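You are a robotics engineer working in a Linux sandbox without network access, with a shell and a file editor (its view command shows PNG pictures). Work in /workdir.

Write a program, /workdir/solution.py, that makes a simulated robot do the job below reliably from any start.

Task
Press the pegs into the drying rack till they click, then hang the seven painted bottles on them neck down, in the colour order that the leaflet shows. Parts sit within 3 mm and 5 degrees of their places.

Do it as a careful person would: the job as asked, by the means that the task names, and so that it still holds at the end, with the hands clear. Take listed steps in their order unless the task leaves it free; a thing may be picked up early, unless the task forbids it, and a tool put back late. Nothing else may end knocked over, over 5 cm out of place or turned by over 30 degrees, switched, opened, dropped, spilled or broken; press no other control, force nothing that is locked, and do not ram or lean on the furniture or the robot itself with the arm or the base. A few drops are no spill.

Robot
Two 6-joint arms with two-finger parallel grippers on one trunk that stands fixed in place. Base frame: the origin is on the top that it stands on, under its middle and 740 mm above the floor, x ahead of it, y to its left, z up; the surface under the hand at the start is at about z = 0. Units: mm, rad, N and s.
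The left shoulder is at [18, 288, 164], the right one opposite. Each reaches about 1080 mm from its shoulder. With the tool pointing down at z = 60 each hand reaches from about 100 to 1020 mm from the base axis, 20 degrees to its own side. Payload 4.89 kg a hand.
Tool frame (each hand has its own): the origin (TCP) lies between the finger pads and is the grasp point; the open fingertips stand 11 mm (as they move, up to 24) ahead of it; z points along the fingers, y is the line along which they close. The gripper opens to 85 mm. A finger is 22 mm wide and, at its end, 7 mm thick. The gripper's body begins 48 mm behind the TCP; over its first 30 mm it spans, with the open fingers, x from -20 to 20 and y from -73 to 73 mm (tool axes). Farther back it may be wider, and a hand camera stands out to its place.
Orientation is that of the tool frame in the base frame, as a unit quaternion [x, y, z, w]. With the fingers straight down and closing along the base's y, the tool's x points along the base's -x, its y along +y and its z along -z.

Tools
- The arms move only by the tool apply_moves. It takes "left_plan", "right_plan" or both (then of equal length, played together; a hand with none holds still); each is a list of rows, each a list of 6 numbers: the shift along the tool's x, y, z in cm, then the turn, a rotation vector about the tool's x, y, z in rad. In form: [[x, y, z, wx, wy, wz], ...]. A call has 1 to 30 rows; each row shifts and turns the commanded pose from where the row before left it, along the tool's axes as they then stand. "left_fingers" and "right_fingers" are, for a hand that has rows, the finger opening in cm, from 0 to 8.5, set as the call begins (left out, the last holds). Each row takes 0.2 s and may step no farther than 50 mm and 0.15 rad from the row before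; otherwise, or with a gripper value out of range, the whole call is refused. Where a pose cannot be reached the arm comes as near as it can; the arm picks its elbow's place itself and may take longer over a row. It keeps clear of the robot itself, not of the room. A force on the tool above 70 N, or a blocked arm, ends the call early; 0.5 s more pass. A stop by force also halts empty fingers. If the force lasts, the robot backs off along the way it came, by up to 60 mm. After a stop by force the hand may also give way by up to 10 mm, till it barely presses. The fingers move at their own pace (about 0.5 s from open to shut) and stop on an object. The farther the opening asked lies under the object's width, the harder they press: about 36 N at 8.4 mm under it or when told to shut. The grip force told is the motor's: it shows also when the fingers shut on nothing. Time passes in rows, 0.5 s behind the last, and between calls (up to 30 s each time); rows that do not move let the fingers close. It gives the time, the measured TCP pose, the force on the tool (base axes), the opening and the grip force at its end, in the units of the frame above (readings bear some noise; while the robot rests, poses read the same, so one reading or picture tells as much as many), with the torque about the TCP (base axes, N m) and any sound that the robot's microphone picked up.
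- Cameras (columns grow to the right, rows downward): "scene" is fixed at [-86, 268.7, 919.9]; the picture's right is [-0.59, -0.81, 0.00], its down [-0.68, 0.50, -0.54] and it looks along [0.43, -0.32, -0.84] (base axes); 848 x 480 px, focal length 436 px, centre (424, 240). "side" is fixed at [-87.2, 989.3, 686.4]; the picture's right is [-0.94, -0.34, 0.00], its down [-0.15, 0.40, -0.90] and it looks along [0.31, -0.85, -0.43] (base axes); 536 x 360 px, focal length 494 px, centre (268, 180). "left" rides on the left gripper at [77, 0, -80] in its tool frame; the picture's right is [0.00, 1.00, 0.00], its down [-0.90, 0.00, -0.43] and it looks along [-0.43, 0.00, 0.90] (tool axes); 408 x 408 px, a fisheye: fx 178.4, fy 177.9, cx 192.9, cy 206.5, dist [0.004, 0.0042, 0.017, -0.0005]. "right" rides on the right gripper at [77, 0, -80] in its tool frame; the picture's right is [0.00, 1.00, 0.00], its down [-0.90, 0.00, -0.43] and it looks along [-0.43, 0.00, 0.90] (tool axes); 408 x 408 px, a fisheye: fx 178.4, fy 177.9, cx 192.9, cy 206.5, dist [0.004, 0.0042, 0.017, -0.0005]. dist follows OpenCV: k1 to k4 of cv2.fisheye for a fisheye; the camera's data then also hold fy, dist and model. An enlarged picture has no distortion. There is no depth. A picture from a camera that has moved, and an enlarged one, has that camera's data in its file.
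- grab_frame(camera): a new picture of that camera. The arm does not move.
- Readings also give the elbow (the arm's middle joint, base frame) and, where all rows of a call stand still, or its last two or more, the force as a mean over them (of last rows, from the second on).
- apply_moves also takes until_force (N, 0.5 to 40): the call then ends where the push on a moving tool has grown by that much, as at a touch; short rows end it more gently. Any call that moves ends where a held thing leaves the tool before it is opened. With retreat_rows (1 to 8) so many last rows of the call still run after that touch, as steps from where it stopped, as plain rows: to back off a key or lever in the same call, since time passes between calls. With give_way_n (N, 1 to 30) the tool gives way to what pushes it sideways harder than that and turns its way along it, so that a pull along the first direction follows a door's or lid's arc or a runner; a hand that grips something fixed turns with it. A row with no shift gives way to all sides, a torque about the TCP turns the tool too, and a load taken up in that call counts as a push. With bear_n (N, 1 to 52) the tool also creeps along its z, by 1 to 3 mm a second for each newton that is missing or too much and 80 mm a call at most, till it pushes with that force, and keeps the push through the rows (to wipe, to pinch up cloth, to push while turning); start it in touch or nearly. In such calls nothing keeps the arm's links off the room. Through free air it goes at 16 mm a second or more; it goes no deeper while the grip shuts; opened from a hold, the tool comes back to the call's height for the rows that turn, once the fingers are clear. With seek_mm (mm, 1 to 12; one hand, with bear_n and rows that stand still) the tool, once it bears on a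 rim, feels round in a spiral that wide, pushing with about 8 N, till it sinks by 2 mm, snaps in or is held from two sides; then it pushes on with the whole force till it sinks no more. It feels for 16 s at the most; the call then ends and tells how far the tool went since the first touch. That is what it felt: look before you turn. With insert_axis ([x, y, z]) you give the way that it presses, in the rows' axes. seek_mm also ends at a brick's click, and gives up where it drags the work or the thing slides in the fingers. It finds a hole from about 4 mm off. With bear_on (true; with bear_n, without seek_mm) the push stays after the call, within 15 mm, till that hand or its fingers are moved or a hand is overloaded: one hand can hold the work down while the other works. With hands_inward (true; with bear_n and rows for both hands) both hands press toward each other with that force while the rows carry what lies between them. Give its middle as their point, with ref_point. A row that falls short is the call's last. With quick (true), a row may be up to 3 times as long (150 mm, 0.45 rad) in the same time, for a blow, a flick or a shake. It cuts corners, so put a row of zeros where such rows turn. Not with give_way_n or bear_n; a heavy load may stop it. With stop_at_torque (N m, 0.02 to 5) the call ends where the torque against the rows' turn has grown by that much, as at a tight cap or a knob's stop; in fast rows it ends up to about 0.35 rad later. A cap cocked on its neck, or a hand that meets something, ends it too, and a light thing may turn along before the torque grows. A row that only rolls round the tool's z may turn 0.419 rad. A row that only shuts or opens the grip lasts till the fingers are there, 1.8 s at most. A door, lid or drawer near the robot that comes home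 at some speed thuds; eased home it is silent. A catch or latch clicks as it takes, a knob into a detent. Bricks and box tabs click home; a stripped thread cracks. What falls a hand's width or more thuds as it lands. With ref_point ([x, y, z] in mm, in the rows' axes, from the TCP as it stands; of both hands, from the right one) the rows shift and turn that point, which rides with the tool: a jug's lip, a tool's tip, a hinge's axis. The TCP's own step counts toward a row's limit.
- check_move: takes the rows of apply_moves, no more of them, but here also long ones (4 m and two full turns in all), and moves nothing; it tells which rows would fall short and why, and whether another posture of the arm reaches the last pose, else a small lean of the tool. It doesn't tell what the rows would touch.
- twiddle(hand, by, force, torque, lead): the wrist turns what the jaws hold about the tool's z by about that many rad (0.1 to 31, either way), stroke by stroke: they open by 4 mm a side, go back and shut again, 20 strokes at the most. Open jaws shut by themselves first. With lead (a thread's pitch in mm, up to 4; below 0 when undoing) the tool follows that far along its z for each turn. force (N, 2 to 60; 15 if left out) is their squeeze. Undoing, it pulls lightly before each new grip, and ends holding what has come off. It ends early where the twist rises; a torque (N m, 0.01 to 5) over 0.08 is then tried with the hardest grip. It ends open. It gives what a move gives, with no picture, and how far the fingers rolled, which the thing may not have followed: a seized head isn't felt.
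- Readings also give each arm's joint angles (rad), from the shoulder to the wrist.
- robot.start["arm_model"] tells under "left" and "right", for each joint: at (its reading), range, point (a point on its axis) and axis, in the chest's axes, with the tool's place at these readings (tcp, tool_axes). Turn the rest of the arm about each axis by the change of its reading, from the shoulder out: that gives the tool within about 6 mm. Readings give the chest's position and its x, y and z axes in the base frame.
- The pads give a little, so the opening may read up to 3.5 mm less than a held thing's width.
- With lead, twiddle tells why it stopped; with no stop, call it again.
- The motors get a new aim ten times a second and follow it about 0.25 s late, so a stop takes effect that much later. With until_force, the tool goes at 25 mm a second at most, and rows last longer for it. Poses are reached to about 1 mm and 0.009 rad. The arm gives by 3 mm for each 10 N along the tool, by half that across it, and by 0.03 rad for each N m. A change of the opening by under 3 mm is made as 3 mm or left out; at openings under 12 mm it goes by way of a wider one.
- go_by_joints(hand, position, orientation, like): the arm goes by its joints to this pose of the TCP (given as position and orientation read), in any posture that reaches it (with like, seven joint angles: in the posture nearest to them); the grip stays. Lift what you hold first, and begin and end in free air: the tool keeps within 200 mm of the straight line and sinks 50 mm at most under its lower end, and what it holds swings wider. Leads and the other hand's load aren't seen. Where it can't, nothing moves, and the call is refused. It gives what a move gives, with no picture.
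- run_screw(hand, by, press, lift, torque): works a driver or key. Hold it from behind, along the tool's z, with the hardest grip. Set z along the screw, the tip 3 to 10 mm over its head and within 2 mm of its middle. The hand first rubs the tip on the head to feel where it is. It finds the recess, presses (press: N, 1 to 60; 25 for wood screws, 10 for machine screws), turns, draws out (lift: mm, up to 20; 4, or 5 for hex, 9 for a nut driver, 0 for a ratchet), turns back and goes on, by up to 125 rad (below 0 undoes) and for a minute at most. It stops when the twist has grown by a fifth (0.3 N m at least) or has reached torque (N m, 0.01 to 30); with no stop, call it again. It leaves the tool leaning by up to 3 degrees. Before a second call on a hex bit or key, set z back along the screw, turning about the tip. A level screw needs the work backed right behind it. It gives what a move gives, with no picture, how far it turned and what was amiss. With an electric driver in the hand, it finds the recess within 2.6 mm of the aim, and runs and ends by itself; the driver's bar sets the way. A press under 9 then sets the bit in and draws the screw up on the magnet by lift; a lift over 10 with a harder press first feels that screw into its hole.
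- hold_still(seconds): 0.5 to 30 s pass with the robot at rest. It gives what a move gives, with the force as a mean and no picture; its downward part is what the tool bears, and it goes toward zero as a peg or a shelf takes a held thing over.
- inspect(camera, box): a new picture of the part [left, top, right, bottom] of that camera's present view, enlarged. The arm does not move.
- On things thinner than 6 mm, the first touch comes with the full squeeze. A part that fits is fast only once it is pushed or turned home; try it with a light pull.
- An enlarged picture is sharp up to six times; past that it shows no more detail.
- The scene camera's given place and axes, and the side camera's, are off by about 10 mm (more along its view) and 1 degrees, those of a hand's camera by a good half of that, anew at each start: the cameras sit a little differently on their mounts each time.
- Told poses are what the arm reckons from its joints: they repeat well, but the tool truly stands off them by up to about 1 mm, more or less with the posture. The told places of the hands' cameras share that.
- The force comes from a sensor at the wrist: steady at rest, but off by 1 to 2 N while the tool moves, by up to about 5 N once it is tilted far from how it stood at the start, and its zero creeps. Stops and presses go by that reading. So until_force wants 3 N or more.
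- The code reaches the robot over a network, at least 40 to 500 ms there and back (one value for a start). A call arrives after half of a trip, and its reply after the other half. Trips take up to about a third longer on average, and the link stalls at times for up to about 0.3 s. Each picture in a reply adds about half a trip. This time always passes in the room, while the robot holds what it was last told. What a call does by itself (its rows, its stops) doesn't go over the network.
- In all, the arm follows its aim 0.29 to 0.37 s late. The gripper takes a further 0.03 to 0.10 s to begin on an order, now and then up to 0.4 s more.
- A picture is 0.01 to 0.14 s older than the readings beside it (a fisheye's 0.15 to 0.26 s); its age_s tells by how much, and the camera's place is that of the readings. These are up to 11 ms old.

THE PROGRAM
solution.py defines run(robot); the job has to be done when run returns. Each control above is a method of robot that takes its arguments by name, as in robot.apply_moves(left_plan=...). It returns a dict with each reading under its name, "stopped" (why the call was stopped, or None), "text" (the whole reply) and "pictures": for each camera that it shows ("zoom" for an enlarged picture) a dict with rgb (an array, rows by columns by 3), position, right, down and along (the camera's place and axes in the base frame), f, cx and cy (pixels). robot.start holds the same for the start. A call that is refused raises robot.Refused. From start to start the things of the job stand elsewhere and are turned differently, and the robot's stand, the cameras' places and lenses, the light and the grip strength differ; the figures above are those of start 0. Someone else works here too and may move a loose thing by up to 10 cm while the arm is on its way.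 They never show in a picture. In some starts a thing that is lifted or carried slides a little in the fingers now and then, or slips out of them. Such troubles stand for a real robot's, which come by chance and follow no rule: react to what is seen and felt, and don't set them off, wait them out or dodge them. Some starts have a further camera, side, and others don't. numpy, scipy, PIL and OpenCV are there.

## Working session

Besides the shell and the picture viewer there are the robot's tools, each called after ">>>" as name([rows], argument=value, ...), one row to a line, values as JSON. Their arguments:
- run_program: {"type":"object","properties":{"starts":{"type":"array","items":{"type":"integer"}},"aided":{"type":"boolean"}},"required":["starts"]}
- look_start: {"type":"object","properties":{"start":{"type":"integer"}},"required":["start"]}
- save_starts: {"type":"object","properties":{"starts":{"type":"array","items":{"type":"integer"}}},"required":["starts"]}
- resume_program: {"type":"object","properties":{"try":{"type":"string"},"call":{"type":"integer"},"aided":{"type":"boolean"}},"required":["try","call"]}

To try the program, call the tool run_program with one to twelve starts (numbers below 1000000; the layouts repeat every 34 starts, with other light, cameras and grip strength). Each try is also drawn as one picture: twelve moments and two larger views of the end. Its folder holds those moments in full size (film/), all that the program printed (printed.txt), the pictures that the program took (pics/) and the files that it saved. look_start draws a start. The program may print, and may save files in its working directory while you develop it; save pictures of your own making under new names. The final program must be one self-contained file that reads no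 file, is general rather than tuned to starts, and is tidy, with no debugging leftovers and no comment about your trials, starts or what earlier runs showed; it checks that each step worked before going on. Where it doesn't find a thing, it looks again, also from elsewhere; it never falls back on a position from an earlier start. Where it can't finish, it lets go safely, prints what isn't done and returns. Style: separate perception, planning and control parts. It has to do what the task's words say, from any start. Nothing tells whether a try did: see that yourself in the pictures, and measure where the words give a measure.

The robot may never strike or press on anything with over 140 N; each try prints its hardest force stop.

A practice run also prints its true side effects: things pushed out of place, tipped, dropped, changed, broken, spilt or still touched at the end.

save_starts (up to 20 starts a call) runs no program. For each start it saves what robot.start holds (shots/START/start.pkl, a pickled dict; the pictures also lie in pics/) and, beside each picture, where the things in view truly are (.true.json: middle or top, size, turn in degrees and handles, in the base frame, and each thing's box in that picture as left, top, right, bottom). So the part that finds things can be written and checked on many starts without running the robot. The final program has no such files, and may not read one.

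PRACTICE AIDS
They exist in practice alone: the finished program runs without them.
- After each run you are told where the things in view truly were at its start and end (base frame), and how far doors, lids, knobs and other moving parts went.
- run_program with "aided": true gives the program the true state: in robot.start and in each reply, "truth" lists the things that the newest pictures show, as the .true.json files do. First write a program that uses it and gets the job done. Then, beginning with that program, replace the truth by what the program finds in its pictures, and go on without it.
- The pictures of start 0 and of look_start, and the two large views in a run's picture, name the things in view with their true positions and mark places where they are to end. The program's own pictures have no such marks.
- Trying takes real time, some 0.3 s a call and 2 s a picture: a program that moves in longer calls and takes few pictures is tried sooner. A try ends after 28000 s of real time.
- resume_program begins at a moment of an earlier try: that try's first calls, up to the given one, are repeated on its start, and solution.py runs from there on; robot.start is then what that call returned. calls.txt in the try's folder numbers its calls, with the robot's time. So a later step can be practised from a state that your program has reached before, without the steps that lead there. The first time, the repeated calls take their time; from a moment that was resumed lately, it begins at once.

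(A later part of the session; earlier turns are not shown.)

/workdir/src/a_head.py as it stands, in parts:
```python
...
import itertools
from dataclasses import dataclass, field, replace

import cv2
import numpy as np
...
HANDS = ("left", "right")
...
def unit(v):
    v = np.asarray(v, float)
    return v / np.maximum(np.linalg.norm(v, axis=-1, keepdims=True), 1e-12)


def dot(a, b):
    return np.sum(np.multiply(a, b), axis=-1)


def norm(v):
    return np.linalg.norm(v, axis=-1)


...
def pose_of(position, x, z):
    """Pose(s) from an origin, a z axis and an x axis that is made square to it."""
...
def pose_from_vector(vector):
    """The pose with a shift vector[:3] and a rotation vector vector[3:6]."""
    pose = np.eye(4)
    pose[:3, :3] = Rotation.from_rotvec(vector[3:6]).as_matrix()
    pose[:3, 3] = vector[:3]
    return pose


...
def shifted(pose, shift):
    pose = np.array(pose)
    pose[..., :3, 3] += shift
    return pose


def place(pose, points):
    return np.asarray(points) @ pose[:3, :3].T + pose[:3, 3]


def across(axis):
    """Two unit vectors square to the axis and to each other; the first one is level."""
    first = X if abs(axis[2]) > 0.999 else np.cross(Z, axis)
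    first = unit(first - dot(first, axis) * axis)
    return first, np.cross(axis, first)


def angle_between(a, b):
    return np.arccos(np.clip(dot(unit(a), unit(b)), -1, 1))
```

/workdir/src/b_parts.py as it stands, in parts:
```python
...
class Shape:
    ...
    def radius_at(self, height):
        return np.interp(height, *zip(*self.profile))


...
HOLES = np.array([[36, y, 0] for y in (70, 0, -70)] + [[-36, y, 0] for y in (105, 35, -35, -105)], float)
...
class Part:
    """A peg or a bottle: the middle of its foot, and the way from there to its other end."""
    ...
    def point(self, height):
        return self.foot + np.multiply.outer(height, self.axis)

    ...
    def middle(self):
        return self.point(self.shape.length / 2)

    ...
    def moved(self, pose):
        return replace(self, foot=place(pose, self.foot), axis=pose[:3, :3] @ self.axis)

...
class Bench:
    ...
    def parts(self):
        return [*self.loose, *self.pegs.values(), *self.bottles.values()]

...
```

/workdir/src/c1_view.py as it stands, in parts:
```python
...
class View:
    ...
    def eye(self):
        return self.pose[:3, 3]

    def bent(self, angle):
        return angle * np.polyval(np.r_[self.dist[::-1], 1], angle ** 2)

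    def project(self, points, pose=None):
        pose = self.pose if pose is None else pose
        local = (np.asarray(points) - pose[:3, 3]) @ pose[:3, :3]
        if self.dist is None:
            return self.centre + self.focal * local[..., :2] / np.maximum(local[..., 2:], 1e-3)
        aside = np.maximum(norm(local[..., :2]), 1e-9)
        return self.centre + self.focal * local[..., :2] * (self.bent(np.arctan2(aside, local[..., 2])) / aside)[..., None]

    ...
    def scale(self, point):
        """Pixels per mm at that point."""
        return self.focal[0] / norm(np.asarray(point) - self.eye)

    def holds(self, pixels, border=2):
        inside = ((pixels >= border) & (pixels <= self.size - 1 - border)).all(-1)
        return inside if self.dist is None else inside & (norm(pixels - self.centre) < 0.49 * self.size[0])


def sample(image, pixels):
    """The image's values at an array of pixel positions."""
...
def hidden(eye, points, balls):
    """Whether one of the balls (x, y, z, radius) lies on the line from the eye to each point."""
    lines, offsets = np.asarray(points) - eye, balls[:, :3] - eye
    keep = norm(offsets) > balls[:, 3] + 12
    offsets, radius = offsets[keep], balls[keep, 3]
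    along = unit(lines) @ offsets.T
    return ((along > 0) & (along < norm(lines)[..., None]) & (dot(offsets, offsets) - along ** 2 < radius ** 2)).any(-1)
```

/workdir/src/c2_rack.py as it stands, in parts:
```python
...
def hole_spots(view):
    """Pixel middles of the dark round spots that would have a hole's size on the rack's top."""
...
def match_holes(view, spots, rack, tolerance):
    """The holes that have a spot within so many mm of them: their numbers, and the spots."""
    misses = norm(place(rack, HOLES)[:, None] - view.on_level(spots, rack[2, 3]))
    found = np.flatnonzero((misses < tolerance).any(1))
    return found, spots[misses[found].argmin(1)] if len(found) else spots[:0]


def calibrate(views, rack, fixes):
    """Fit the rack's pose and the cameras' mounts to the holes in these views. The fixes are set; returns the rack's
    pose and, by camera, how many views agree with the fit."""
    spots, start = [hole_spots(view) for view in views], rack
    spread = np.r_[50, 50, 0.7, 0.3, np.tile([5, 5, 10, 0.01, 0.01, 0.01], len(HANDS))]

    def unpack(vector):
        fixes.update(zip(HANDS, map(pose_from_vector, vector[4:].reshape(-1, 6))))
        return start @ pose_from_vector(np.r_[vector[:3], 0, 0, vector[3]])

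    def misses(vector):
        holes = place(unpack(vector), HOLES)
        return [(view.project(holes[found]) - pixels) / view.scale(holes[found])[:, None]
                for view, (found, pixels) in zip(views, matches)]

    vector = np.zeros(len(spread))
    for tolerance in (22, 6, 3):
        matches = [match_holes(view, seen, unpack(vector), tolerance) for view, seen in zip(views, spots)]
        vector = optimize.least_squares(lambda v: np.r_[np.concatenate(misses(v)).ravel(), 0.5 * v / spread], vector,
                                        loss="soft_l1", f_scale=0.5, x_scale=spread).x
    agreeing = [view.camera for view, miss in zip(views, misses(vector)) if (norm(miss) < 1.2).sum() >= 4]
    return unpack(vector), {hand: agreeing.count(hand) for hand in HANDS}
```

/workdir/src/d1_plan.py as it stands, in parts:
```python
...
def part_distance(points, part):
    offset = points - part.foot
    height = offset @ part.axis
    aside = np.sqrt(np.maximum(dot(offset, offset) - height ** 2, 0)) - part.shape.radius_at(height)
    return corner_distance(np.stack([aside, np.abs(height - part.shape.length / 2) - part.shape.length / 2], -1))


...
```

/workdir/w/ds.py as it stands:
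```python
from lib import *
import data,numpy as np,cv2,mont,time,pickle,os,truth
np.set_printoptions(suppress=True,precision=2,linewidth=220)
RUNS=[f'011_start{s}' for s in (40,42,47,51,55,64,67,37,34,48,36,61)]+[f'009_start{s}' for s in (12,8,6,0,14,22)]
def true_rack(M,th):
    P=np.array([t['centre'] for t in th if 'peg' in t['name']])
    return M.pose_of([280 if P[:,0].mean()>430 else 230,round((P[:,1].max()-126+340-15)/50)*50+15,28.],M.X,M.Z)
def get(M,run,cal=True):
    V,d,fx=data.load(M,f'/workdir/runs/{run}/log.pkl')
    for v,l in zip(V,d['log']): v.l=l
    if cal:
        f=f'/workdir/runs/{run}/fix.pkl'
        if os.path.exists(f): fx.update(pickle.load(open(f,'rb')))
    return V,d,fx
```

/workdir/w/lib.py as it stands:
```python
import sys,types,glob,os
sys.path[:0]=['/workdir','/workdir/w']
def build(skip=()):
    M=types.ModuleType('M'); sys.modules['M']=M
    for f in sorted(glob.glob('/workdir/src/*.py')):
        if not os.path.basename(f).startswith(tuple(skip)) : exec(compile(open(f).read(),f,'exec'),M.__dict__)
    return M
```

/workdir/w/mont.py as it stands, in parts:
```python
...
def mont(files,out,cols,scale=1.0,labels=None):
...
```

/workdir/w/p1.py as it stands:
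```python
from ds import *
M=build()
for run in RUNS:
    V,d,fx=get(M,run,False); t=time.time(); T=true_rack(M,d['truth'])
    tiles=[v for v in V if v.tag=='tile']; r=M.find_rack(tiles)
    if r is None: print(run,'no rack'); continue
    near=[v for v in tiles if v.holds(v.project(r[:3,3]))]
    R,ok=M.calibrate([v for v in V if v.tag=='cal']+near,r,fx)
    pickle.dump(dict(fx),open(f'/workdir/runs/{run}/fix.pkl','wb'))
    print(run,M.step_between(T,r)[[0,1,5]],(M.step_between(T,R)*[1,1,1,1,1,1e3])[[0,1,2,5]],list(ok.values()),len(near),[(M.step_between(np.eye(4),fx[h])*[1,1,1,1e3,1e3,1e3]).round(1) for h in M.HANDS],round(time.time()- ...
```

View /workdir/w/a.png

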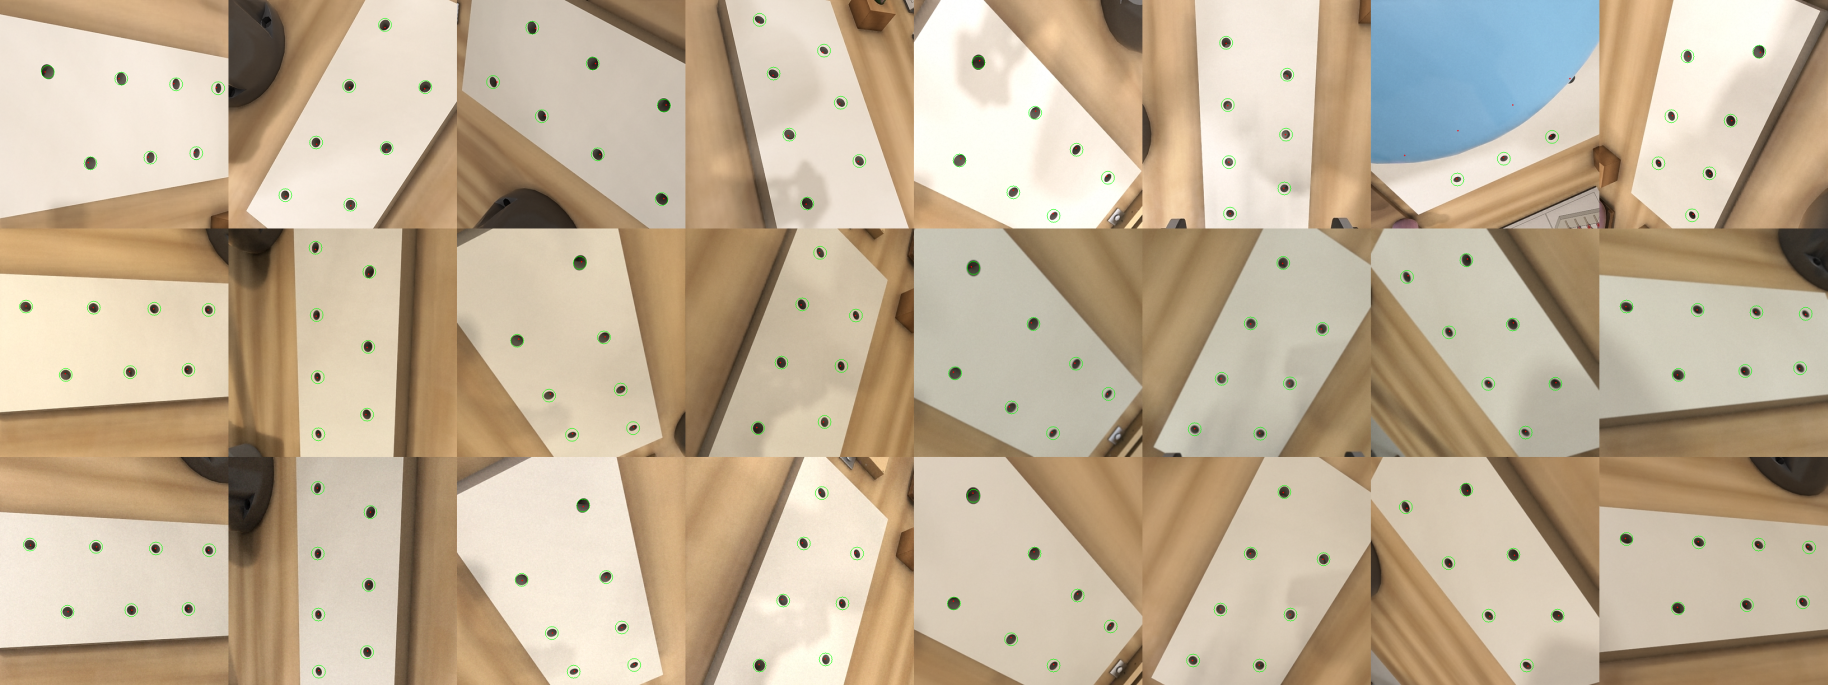

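```bash
cd /workdir && python3 - <<'E'
s=open('src/c2_rack.py').read()
a=s.index('def calibrate')
s=s[:a]+'''def calibrate(views, rack, fixes):
    """Fit the rack's pose and the cameras' mounts to the holes in these views; the arm may stand a little off its
    told place in each. The fixes are set. Returns the rack's pose and, by camera, how many views agree with it."""
    spots, start = [hole_spots(view) for view in views], rack
    spread = np.r_[50, 50, 0.7, 0.3, np.tile([5, 5, 10, 0.008, 0.008, 0.008], 2), np.full(3 * len(views), 0.7)]

    def unpack(vector):
        fixes.update(zip(HANDS, map(pose_from_vector, vector[4:16].reshape(2, 6))))
        return start @ pose_from_vector(np.r_[vector[:3], 0, 0, vector[3]])

    def misses(vector):
        holes = place(unpack(vector), HOLES)
        return [(view.project(holes[found] + off) - pixels) / view.scale(holes[found])[:, None]
                for view, (found, pixels), off in zip(views, matches, vector[16:].reshape(-1, 3))]

    vector = np.zeros(len(spread))
    for tolerance in (22, 6, 4):
        matches = [match_holes(view, seen, unpack(vector), tolerance) for view, seen in zip(views, spots)]
        vector = optimize.least_squares(lambda v: np.r_[np.concatenate(misses(v)).ravel() / 0.2, v / spread], vector,
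                                        loss="soft_l1", f_scale=2.0, x_scale=spread).x
    agreeing = [view.camera for view, miss, off in zip(views, misses(vector), vector[16:].reshape(-1, 3))
                if (norm(miss) < 1).sum() >= 4 and norm(off) < 3.5]
    return unpack(vector), {hand: agreeing.count(hand) for hand in HANDS}
'''
open('src/c2_rack.py','w').write(s)
s=open('src/c1_view.py').read()
s=s.replace('''    def bent(self, angle):''','''    @cached_property
    def edges(self):
        return Edges(self.rgb)

    def bent(self, angle):''')
open('src/c1_view.py','w').write(s)
s=open('src/a_head.py').read().replace("from dataclasses import dataclass, field, replace\n","from dataclasses import dataclass, field, replace\nfrom functools import cached_property\n")
open('src/a_head.py','w').write(s)
E
cat > src/c3_outline.py <<'E'


# ======================================================================================
# Perception: laying known outlines on a picture's edges
# ======================================================================================

class Edges:
    """How clear an edge of each direction is at each pixel of a picture, from 0 to 1."""

    DIRECTIONS, FAINT = 12, 0.012

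    def __init__(self, rgb):
        red, green, blue = np.moveaxis(np.log(cv2.GaussianBlur(rgb.astype(np.float32), (0, 0), 0.9) + 14), -1, 0)
        tones = np.dstack([(red + green + blue) / 3, 1.5 * (red - green), red + green - 2 * blue])
        self.slopes = np.stack([cv2.Sobel(tones, -1, *way, scale=1 / 8) for way in ((1, 0), (0, 1))], -1)
        dx, dy = self.slopes[..., 0], self.slopes[..., 1]
        cos2, sin2 = (dx * dx - dy * dy).sum(2), 2 * (dx * dy).sum(2)
        energy = cv2.GaussianBlur((dx * dx + dy * dy).sum(2), (0, 0), 3)
        strength, angle = np.hypot(cos2, sin2), np.arctan2(sin2, cos2)
        clarity = np.minimum(strength / (2 * energy + self.FAINT ** 2), 1)
        self.maps = {0: np.array([255 * clarity * np.exp(4 * (np.cos(angle - 2 * np.pi * k / self.DIRECTIONS) - 1))
                                  for k in range(self.DIRECTIONS)]).astype(np.uint8)}

    def within(self, reach):
        """The clearest edges within about so many pixels."""
        reach = int(np.clip(reach, 0, 16) + 0.4)
        if reach not in self.maps:
            disc = cv2.getStructuringElement(cv2.MORPH_ELLIPSE, (2 * reach + 1,) * 2)
            self.maps[reach] = np.array([cv2.blur(cv2.dilate(one, disc), (reach | 1,) * 2) for one in self.maps[0]])
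        return self.maps[reach]

    def at(self, pixels, normals, reach):
        maps = self.within(reach)
        direction = np.rint(np.arctan2(normals[..., 1], normals[..., 0]) / np.pi * self.DIRECTIONS).astype(int)
        x, y = (np.clip(np.rint(pixels[..., k]), 0, maps.shape[2 - k] - 1).astype(int) for k in (0, 1))
        return maps[direction % self.DIRECTIONS, y, x] / 255

    def nearest(self, pixels, normals, reach):
        """How far along each normal the likeliest edge lies, in pixels, and how clear it is."""
        steps = np.arange(-reach - 0.5, reach + 0.6, 0.25)
        along = np.array([-1.5, 0, 1.5])[:, None, None] * (normals[:, ::-1] * [1, -1])
        lines = (pixels + along)[:, :, None] + steps[:, None] * normals[:, None]
        slope = sum(sample(np.ascontiguousarray(self.slopes[..., k]), lines).mean(0) * normals[:, k, None, None] for k in (0, 1))
        slope = norm(slope)
        peaks = np.pad((slope[:, 1:-1] >= slope[:, :-2]) & (slope[:, 1:-1] >= slope[:, 2:]), ((0, 0), (1, 1)))
        best = (peaks * np.minimum(slope, 6 * self.FAINT) * np.exp(-0.5 * (steps / reach) ** 2)).argmax(1)
        near = np.maximum(slope - 0.8 * slope[np.arange(len(best)), best, None], 0) * (np.abs(steps - steps[best, None]) < 1.3)
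        shift = near @ steps / np.maximum(near.sum(1), 1e-9)
        return shift, peaks.any(1) * self.at(pixels + shift[:, None] * normals, normals, 0)


def ring(middle, axis, radius, count):
    """Points on a circle, and its tangents there."""
    first, second = across(axis)
    turns = np.arange(count)[:, None] * 2 * np.pi / count
    outward = np.cos(turns) * first + np.sin(turns) * second
    return middle + radius * outward, np.cross(axis, outward)


def part_outline(part, eye):
    """Points on a part's outline as it is seen from the eye, and the outline's tangents there."""
    shape, axis = part.shape, part.axis
    up = dot(eye - part.foot, axis)
    toward = eye - part.foot - up * axis
    height = np.arange(3, shape.length - 2, 2.0)
    radius, slope = shape.radius_at(height), (shape.radius_at(height + 2) - shape.radius_at(height - 2)) / 4
    cosine = (radius - slope * (height - up)) / max(norm(toward), 1e-6)
    height, radius, slope, cosine = (values[np.abs(cosine) < 0.95, None] for values in (height, radius, slope, cosine))
    pieces = []
    for side in (-1, 1):
        outward = cosine * unit(toward) + side * np.sqrt(1 - cosine ** 2) * np.cross(axis, unit(toward))
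        pieces.append((part.point(height[:, 0]) + radius * outward, unit(outward - slope * axis)))
    for height, radius in shape.profile:
        points, tangents = ring(part.point(height), axis, radius, 48)
        normals = unit(np.cross(tangents, points - eye))
        pieces.append((points, normals * np.sign(dot(normals, points - part.point(height)))[:, None]))
    points, normals = map(np.concatenate, zip(*pieces))
    sight = unit(points - eye)
    depths = np.sinh(np.linspace(-4, 4, 41))[:, None, None] * shape.length / 30
    clear = part_distance(points + 0.15 * normals + depths * sight, part).min(0) > 0
    pieces = [(points[clear], np.cross(sight, normals)[clear])]
    if shape.bore and dot(unit(eye - part.end), axis) > 0.35:
        pieces += [ring(part.end, axis, radius, 32) for radius in (shape.bore, shape.radius_at(shape.length - 1))]
    return tuple(map(np.concatenate, zip(*pieces)))


def part_balls(parts):
    """Balls (x, y, z, radius) that fill these parts."""
    return np.reshape([(*part.point(height), part.shape.radius_at(height)) for part in parts
                       for height in np.arange(0.7 * part.shape.radius, part.shape.length - 4, 0.6 * part.shape.radius + 2)], (-1, 4))


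class Trace:
    """An outline in one view: evenly spread points of it that can be seen, with their tangents."""

    def __init__(self, view, points, tangents, screens):
        pixels = view.project(points)
        spacing = max(4.0, np.ptp(pixels, axis=0).max() / 45)
        turn = np.arctan2(*(view.project(points + 0.1 * tangents) - pixels).T) % np.pi
        even = np.unique(np.c_[pixels // spacing, turn // 0.8], axis=0, return_index=True)[1]
        seen = even[view.holds(pixels[even], 4) & ~hidden(view.eye, points[even], np.r_[view.balls, screens])]
        self.view, self.points, self.tangents, self.share = view, points[seen], tangents[seen], len(seen) / len(even)
        self.scale = view.scale(points.mean(0))

    def lines(self, poses):
        """Pixels and normals of the outline when it is moved by each of the poses."""
        turns = np.swapaxes(poses[..., :3, :3], -1, -2)
        points = self.points @ turns + poses[..., None, :3, 3]
        pixels = self.view.project(points)
        return pixels, unit(self.view.project(points + 0.1 * self.tangents @ turns) - pixels)[..., ::-1] * [1, -1]

    def clarity(self, poses, reach):
        """How clear an edge each point has within so many mm."""
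        pixels, normals = self.lines(poses)
        return self.view.edges.at(pixels, normals, reach * self.scale) * self.view.holds(pixels)


@dataclass
class Fit:
    """The move that lays an outline best on the edges, the edges' mean clarity along it, and in how many views' worth
    of pictures it can be seen."""

    move: np.ndarray
    clarity: float = 0.0
    seen: float = 0.0


def fit_outline(views, outline, frame, spread, screens=np.zeros((0, 4)), tries=1500):
    """Find the move of a thing that lays its outline on the edges of these views.

    outline(move, eye) gives its points and tangents. Spread tells how far it may be shifted along and turned about each
    axis of the frame, as standard deviations. Screens are balls that may hide it."""
    spread, random = np.asarray(spread, float), np.random.default_rng(0)
    free = np.flatnonzero(spread)

    def moves(vectors):
        full = np.zeros(vectors.shape[:-1] + (6,))
        full[..., free] = vectors * spread[free]
        return frame @ pose_from_vector(full) @ np.linalg.inv(frame)

    def traced(vector):
        traces = [Trace(view, *outline(moves(vector), view.eye), screens) for view in views]
        return [trace for trace in traces if trace.share > 0.2], np.linalg.inv(moves(vector))

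    def clarity(vectors, reach):
        return np.concatenate([trace.clarity(moves(vectors) @ back, reach) for trace in traces], -1).mean(-1)

    def shifts(vector):
        return np.concatenate([dot(trace.lines(moves(vector) @ back)[0] - pixels, normals)
                               for trace, (pixels, normals) in zip(traces, lines)])

    vector = np.zeros(len(free))
    traces, back = traced(vector)
    if not traces:
        return Fit(np.eye(4))
    lines = [trace.lines(np.eye(4)) for trace in traces]
    scales = np.concatenate([np.full(len(trace.points), trace.scale) for trace in traces])
    slopes = np.array([shifts(0.01 * step) / 0.01 / scales for step in np.eye(len(free))]).T
    # The search starts wide on blurred edges and narrows, most in those directions in which the outline moves most.
    stiffness = slopes.T @ slopes / len(slopes)
    reach, finest = 0.45 * np.sqrt(np.trace(stiffness) / len(free)), 1.2 / np.median(scales)
    vectors = random.normal(size=(tries, len(free))) * random.uniform(0.3, 1.6, (tries, 1))
    while True:
        worth = clarity(vectors, max(reach, finest)) - 0.004 * dot(vectors, vectors)
        best = vectors[np.argsort(-worth)[:tries // 30]]
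        if reach < 0.7 * finest:
            break
        scatter = np.linalg.cholesky(np.linalg.inv(4 * np.eye(len(free)) + stiffness / (0.6 * reach) ** 2))
        vectors, reach = np.r_[best, np.repeat(best, 14, 0) + random.normal(size=(14 * len(best), len(free))) @ scatter.T], reach * 0.55
    vector = best[0]
    for reach in (4, 2.5, 2):
        traces, back = traced(vector)
        if not traces:
            return Fit(np.eye(4))
        lines = [trace.lines(np.eye(4)) for trace in traces]
        wanted, weight = map(np.concatenate, zip(*[trace.view.edges.nearest(*line, reach) for trace, line in zip(traces, lines)]))
        slopes, step = np.array([shifts(vector + 0.01 * step) / 0.01 for step in np.eye(len(free))]).T, np.zeros(len(free))
        for _ in range(6):
            trust = 0.25 * weight / (1 + ((slopes @ step - wanted) / (0.3 * reach)) ** 2)
            step = np.linalg.solve(slopes.T * trust @ slopes + np.eye(len(free)), slopes.T @ (trust * wanted) - vector)
        vector = vector + step
    return Fit(moves(vector), clarity(vector, finest), sum(trace.share for trace in traces))


def fit_part(views, part, frame, spread, others=(), tries=1500):
    """The part where its outline lies best on the edges, and the fit."""
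    fit = fit_outline(views, lambda move, eye: part_outline(part.moved(move), eye), frame, spread, part_balls(others), tries)
    return part.moved(fit.move), fit
E
python3 - <<'E'
def sub(f,a,b):
    s=open(f).read(); assert s.count(a)==1,(f,a,s.count(a)); open(f,'w').write(s.replace(a,b))
sub('/workdir/src/a_head.py','''    """The pose with a shift vector[:3] and a rotation vector vector[3:6]."""
    pose = np.eye(4)
    pose[:3, :3] = Rotation.from_rotvec(vector[3:6]).as_matrix()
    pose[:3, 3] = vector[:3]
    return pose
''','''    """Pose(s) from six numbers: a shift and a rotation vector."""
    vector = np.asarray(vector, float)
    pose = np.zeros(vector.shape[:-1] + (4, 4))
    pose[..., :3, :3] = Rotation.from_rotvec(vector[..., 3:]).as_matrix()
    pose[..., :3, 3], pose[..., 3, 3] = vector[..., :3], 1
    return pose
''')
E
cd w; python3 p1.py | sed 's/array//g'
cat > p3.py <<'E'
# confirm views: perturb the true part, fit, compare
from ds import *
import sys
M=build(); rnd=np.random.default_rng(1); ims=[]; R=[]
def draw(v,p,col=(0,255,0)):
    im=v.rgb[...,::-1].copy(); tr=M.Trace(v,*M.part_outline(p,v.eye),np.zeros((0,4)))
    for q in v.project(tr.points): cv2.circle(im,tuple(q.round().astype(int)),1,col,-1)
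    return im
if __name__=='__main__':
  for run in RUNS[:12]:
    V,d,fx=get(M,run); t=time.time()
    for v in V:
        if v.tag!='confirm': continue
        sh={s.name:s for s in M.BOTTLES+M.PEGS}[v.extra[0]]; p=M.Part(sh,v.extra[1],v.extra[2])
        if not any(M.norm(np.array(x['centre'])-p.middle)<3 for x in v.l['truth']) or (p.lying and p.middle[2]>27): continue
        g=p.moved(M.shifted(np.eye(4),np.r_[rnd.normal(0,3,2),0])); F=M.pose_of(g.middle,M.X,M.Z)
        f,fit=M.fit_part([v],g,F,[4,4,0.7,0,0,0.06] if p.lying else [4,4,0.7,0.004,0.004,0])
        e=np.r_[f.middle-p.middle,np.degrees(M.angle_between(f.axis,p.axis))]; R.append((sh.name,p.lying,e,fit.clarity,fit.seen,run)); ims.append(draw(v,f))
    print(run,round(time.time()-t,1),end='; ')
  print()
  for k in sorted({r[:2] for r in R}):
    S=[r for r in R if r[:2]==k]; E=np.array([r[2] for r in S]); print(k,len(S),E.mean(0),E.std(0),np.abs(E).max(0),np.percentile([r[3] for r in S],[0,10,50,100]))
  bad=np.argsort([-M.norm(r[2][:2]) for r in R])[:10]; print([(R[i][2],round(R[i][3],2)) for i in bad])
  mont.mont([ims[i] for i in bad],'a.png',5,0.9)
E
python3 p3.py | sed 's/array//g; s/np.float64//g'
```

```text
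011_start40 [-6.5   6.66  0.  ] [-0.75 -0.18  0.69  1.41] [6, 4] 3 [([-6. ,  5.4,  5.3, -1.1,  4.8,  6.1]), ([-2.5,  2.8, -1.3,  8. ,  8.6,  2.4])] 0.6
011_start42 [-3.36  8.88 -0.01] [ 0.1   0.81  0.02 -0.74] [6, 4] 3 [([-3.8,  4.3, 10.2,  0.8,  3. , -8.2]), ([ 7. ,  1.7, 10.8,  1.9,  1.1,  1.9])] 0.7
011_start47 [ 2.95 -1.74 -0.  ] [-0.26 -0.51  0.85  2.08] [7, 4] 3 [([-2.5, -2.3, -3.4,  2. ,  5.2, -2.3]), ([-1.6, -1.3,  7.3, 15. , -1.3, -7.2])] 0.6
011_start51 [ 0.75 -3.01  0.  ] [-0.51 -0.23  0.7   0.94] [6, 5] 4 [([-0.7, -5.4,  5.7,  0.6,  5.9,  4. ]), ([ 0.4,  3.7, -0.9,  0.6,  5.1, -1.9])] 0.8
011_start55 [ 3.26  6.74 -0.  ] [-0.18  0.62  0.22  0.18] [5, 6] 5 [([-2.3, -3.6, -1.4,  3.3, -0.8, -2.6]), ([ -1.6,  -0.8,   4.5, -10.1,  -6.2,   5.7])] 0.8
011_start64 [-0.4   6.42 -0.  ] [ 0.22  0.16  0.72 -0.79] [6, 5] 4 [([-3.7, -2.8,  4.3,  1.6, -1.1, -3.6]), ([-3.9, -1.7,  6.9, -2.3,  7.6,  4.6])] 0.6
011_start67 [-1.98  1.63 -0.01] [ 0.03  0.98  0.53 -1.34] [6, 5] 4 [([ 0.1,  0.5,  2. , -3.1,  1.3, -4.2]), ([-3.3, -4.8,  2.6, -0.4,  4.6, -2.7])] 0.8
011_start37 [-10.62   9.84   0.01] [0.17 0.71 1.28 0.21] [7, 3] 3 [([-12.7,   1.3,   3.7,  -3.4,   1.1,   9.6]), ([ -1.4,  -4.9, -16.6,   4.1,   6.5,   3.7])] 0.8
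011_start34 [-6.6   0.41  0.01] [0.5  0.48 0.76 2.3 ] [6, 4] 3 [([  0.5,   1.4,  -1.2, -12.8,  -2.5,   3.4]), ([-0.6,  3.9, -4.6, -0. ,  5.2,  5.3])] 0.7
011_start48 [4.39 0.45 0.01] [-0.69 -0.26 -0.06 -0.06] [5, 6] 5 [([-0.7, -1.9, 11.6,  1.2, -7.7, -3.4]), ([-4.9, -4.5,  8.3, -4.1, -3.3, 11.9])] 0.8
011_start36 [1.45 2.58 0.  ] [-0.29  0.46  0.89 -0.1 ] [6, 4] 2 [([-4.2,  2.9, -9.2,  3.1, -4.7,  0.9]), ([  6.2,  -2.4,  -3.4,   5.2,  12.5, -10.4])] 0.6
011_start61 [ 8.43  1.34 -0.  ] [ 0.48  0.07  0.48 -1.4 ] [7, 4] 3 [([-1.5, -0.2, -4.3, 10.8, -5.1,  0.2]), ([ 1.2,  2.4,  2.4,  5.6, -2.7,  2.5])] 0.6
009_start12 [-2.61 -0.77  0.  ] [-1.    1.69 -0.16  0.82] [7, 4] 3 [([ 5.1,  1.7, -9.2, -1.3, -2.6,  4.3]), ([ 3.3,  3.5, 11.3, -2.4, 23.4,  0.4])] 0.6
009_start8 [-2.15 -8.59  0.  ] [ 0.13 -0.78  0.85  0.48] [6, 4] 4 [([-0. , -2.6, 16.8,  4.3,  4.7,  2.5]), ([ 4.6, -1.4,  6.7, -7.3, -1.6,  5.3])] 0.6
009_start6 [ 1.57 -0.46 -0.  ] [-0.45  0.66  0.61  1.98] [7, 4] 3 [([ 4.7,  0.1, -9.3,  3.6, -2.9, -3.2]), ([ 0.3, -0.5, 12.7, -2.4, -9.7, -4.2])] 0.5
009_start0 [ 2.96 -6.39  0.01] [ 0.39  0.54  0.12 -0.86] [6, 4] 2 [([ 4.9, -1. ,  0.6, -2. ,  3.3,  9.3]), ([ 4.5, -0.9,  5.9, -3.1, -3. ,  7.5])] 0.5
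009_start14 [ 7.01  9.41 -0.  ] [-0.61  0.9   1.06 -3.42] [5, 5] 4 [([ -2.8,  -5.8, -10.3,  -1.1,  -3.2,  -0.8]), ([ 0.1,  7.5, -0.9, -6.4, 12.9,  5.2])] 0.9
009_start22 [-5.23 -4.37  0.01] [ 0.11 -0.2   0.7   1.7 ] [6, 4] 4 [([ 1.5,  4.4, -3.3, -3.7, -5.3,  6.6]), ([-1.3,  3.5,  2.6, -2.2, -2. ,  2.4])] 0.6
011_start40 1.7; 011_start42 1.6; 011_start47 1.6; 011_start51 1.6; 011_start55 1.4; 011_start64 1.4; 011_start67 1.5; 011_start37 1.6; 011_start34 1.6; 011_start48 1.5; 011_start36 1.5; 011_start61 1.6; 
('cordial bottle', np.False_) 33 [0.31 0.14 0.43 0.09] [0.85 0.75 0.27 0.05] [1.85 1.99 0.97 0.18] [0.66 0.83 0.88 0.91]
('cordial bottle', np.True_) 3 [-0.17  0.07  0.08  0.38] [0.18 0.79 0.17 0.08] [0.35 1.07 0.26 0.49] [0.8  0.81 0.83 0.93]
('long peg', np.False_) 36 [ 0.03  0.27 -0.31  0.06] [0.51 0.48 0.09 0.02] [1.38 1.38 0.47 0.13] [0.62 0.67 0.73 0.79]
('mini bottle', np.False_) 34 [ 0.2  -0.07  0.49  0.1 ] [0.69 0.73 0.12 0.05] [1.57 1.72 0.84 0.22] [0.77 0.79 0.81 0.89]
('mini bottle', np.True_) 11 [-0.44 -0.28  0.92  0.42] [1.15 1.26 0.21 0.13] [2.99 2.23 1.29 0.6 ] [0.8  0.81 0.84 0.86]
('short peg', np.False_) 48 [ 0.09  0.44 -0.02  0.06] [0.67 0.51 0.17 0.06] [1.21 1.2  0.28 0.3 ] [0.59 0.65 0.7  0.78]
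[(([-2.99,  0.  ,  1.29,  0.6 ]), (0.86)), (([-1.66, -2.23,  1.13,  0.57]), (0.85)), (([-1.27, -2.04,  0.72,  0.39]), (0.8)), (([-1.57,  1.47,  0.51,  0.19]), (0.81)), (([0.72, 1.99, 0.17, 0.04]), (0.87)), (([-0.75, -1.95,  1.15,  0.31]), (0.81)), (([ 1.85, -0.32,  0.23,  0.12]), (0.66)), (([0.96, 1.49, 0.41, 0.07]), (0.88)), (([-0.24,  1.72,  0.46,  0.18]), (0.82)), (([ 1.67, -0.46,  0.42,  0.06]), (0.89))]
```

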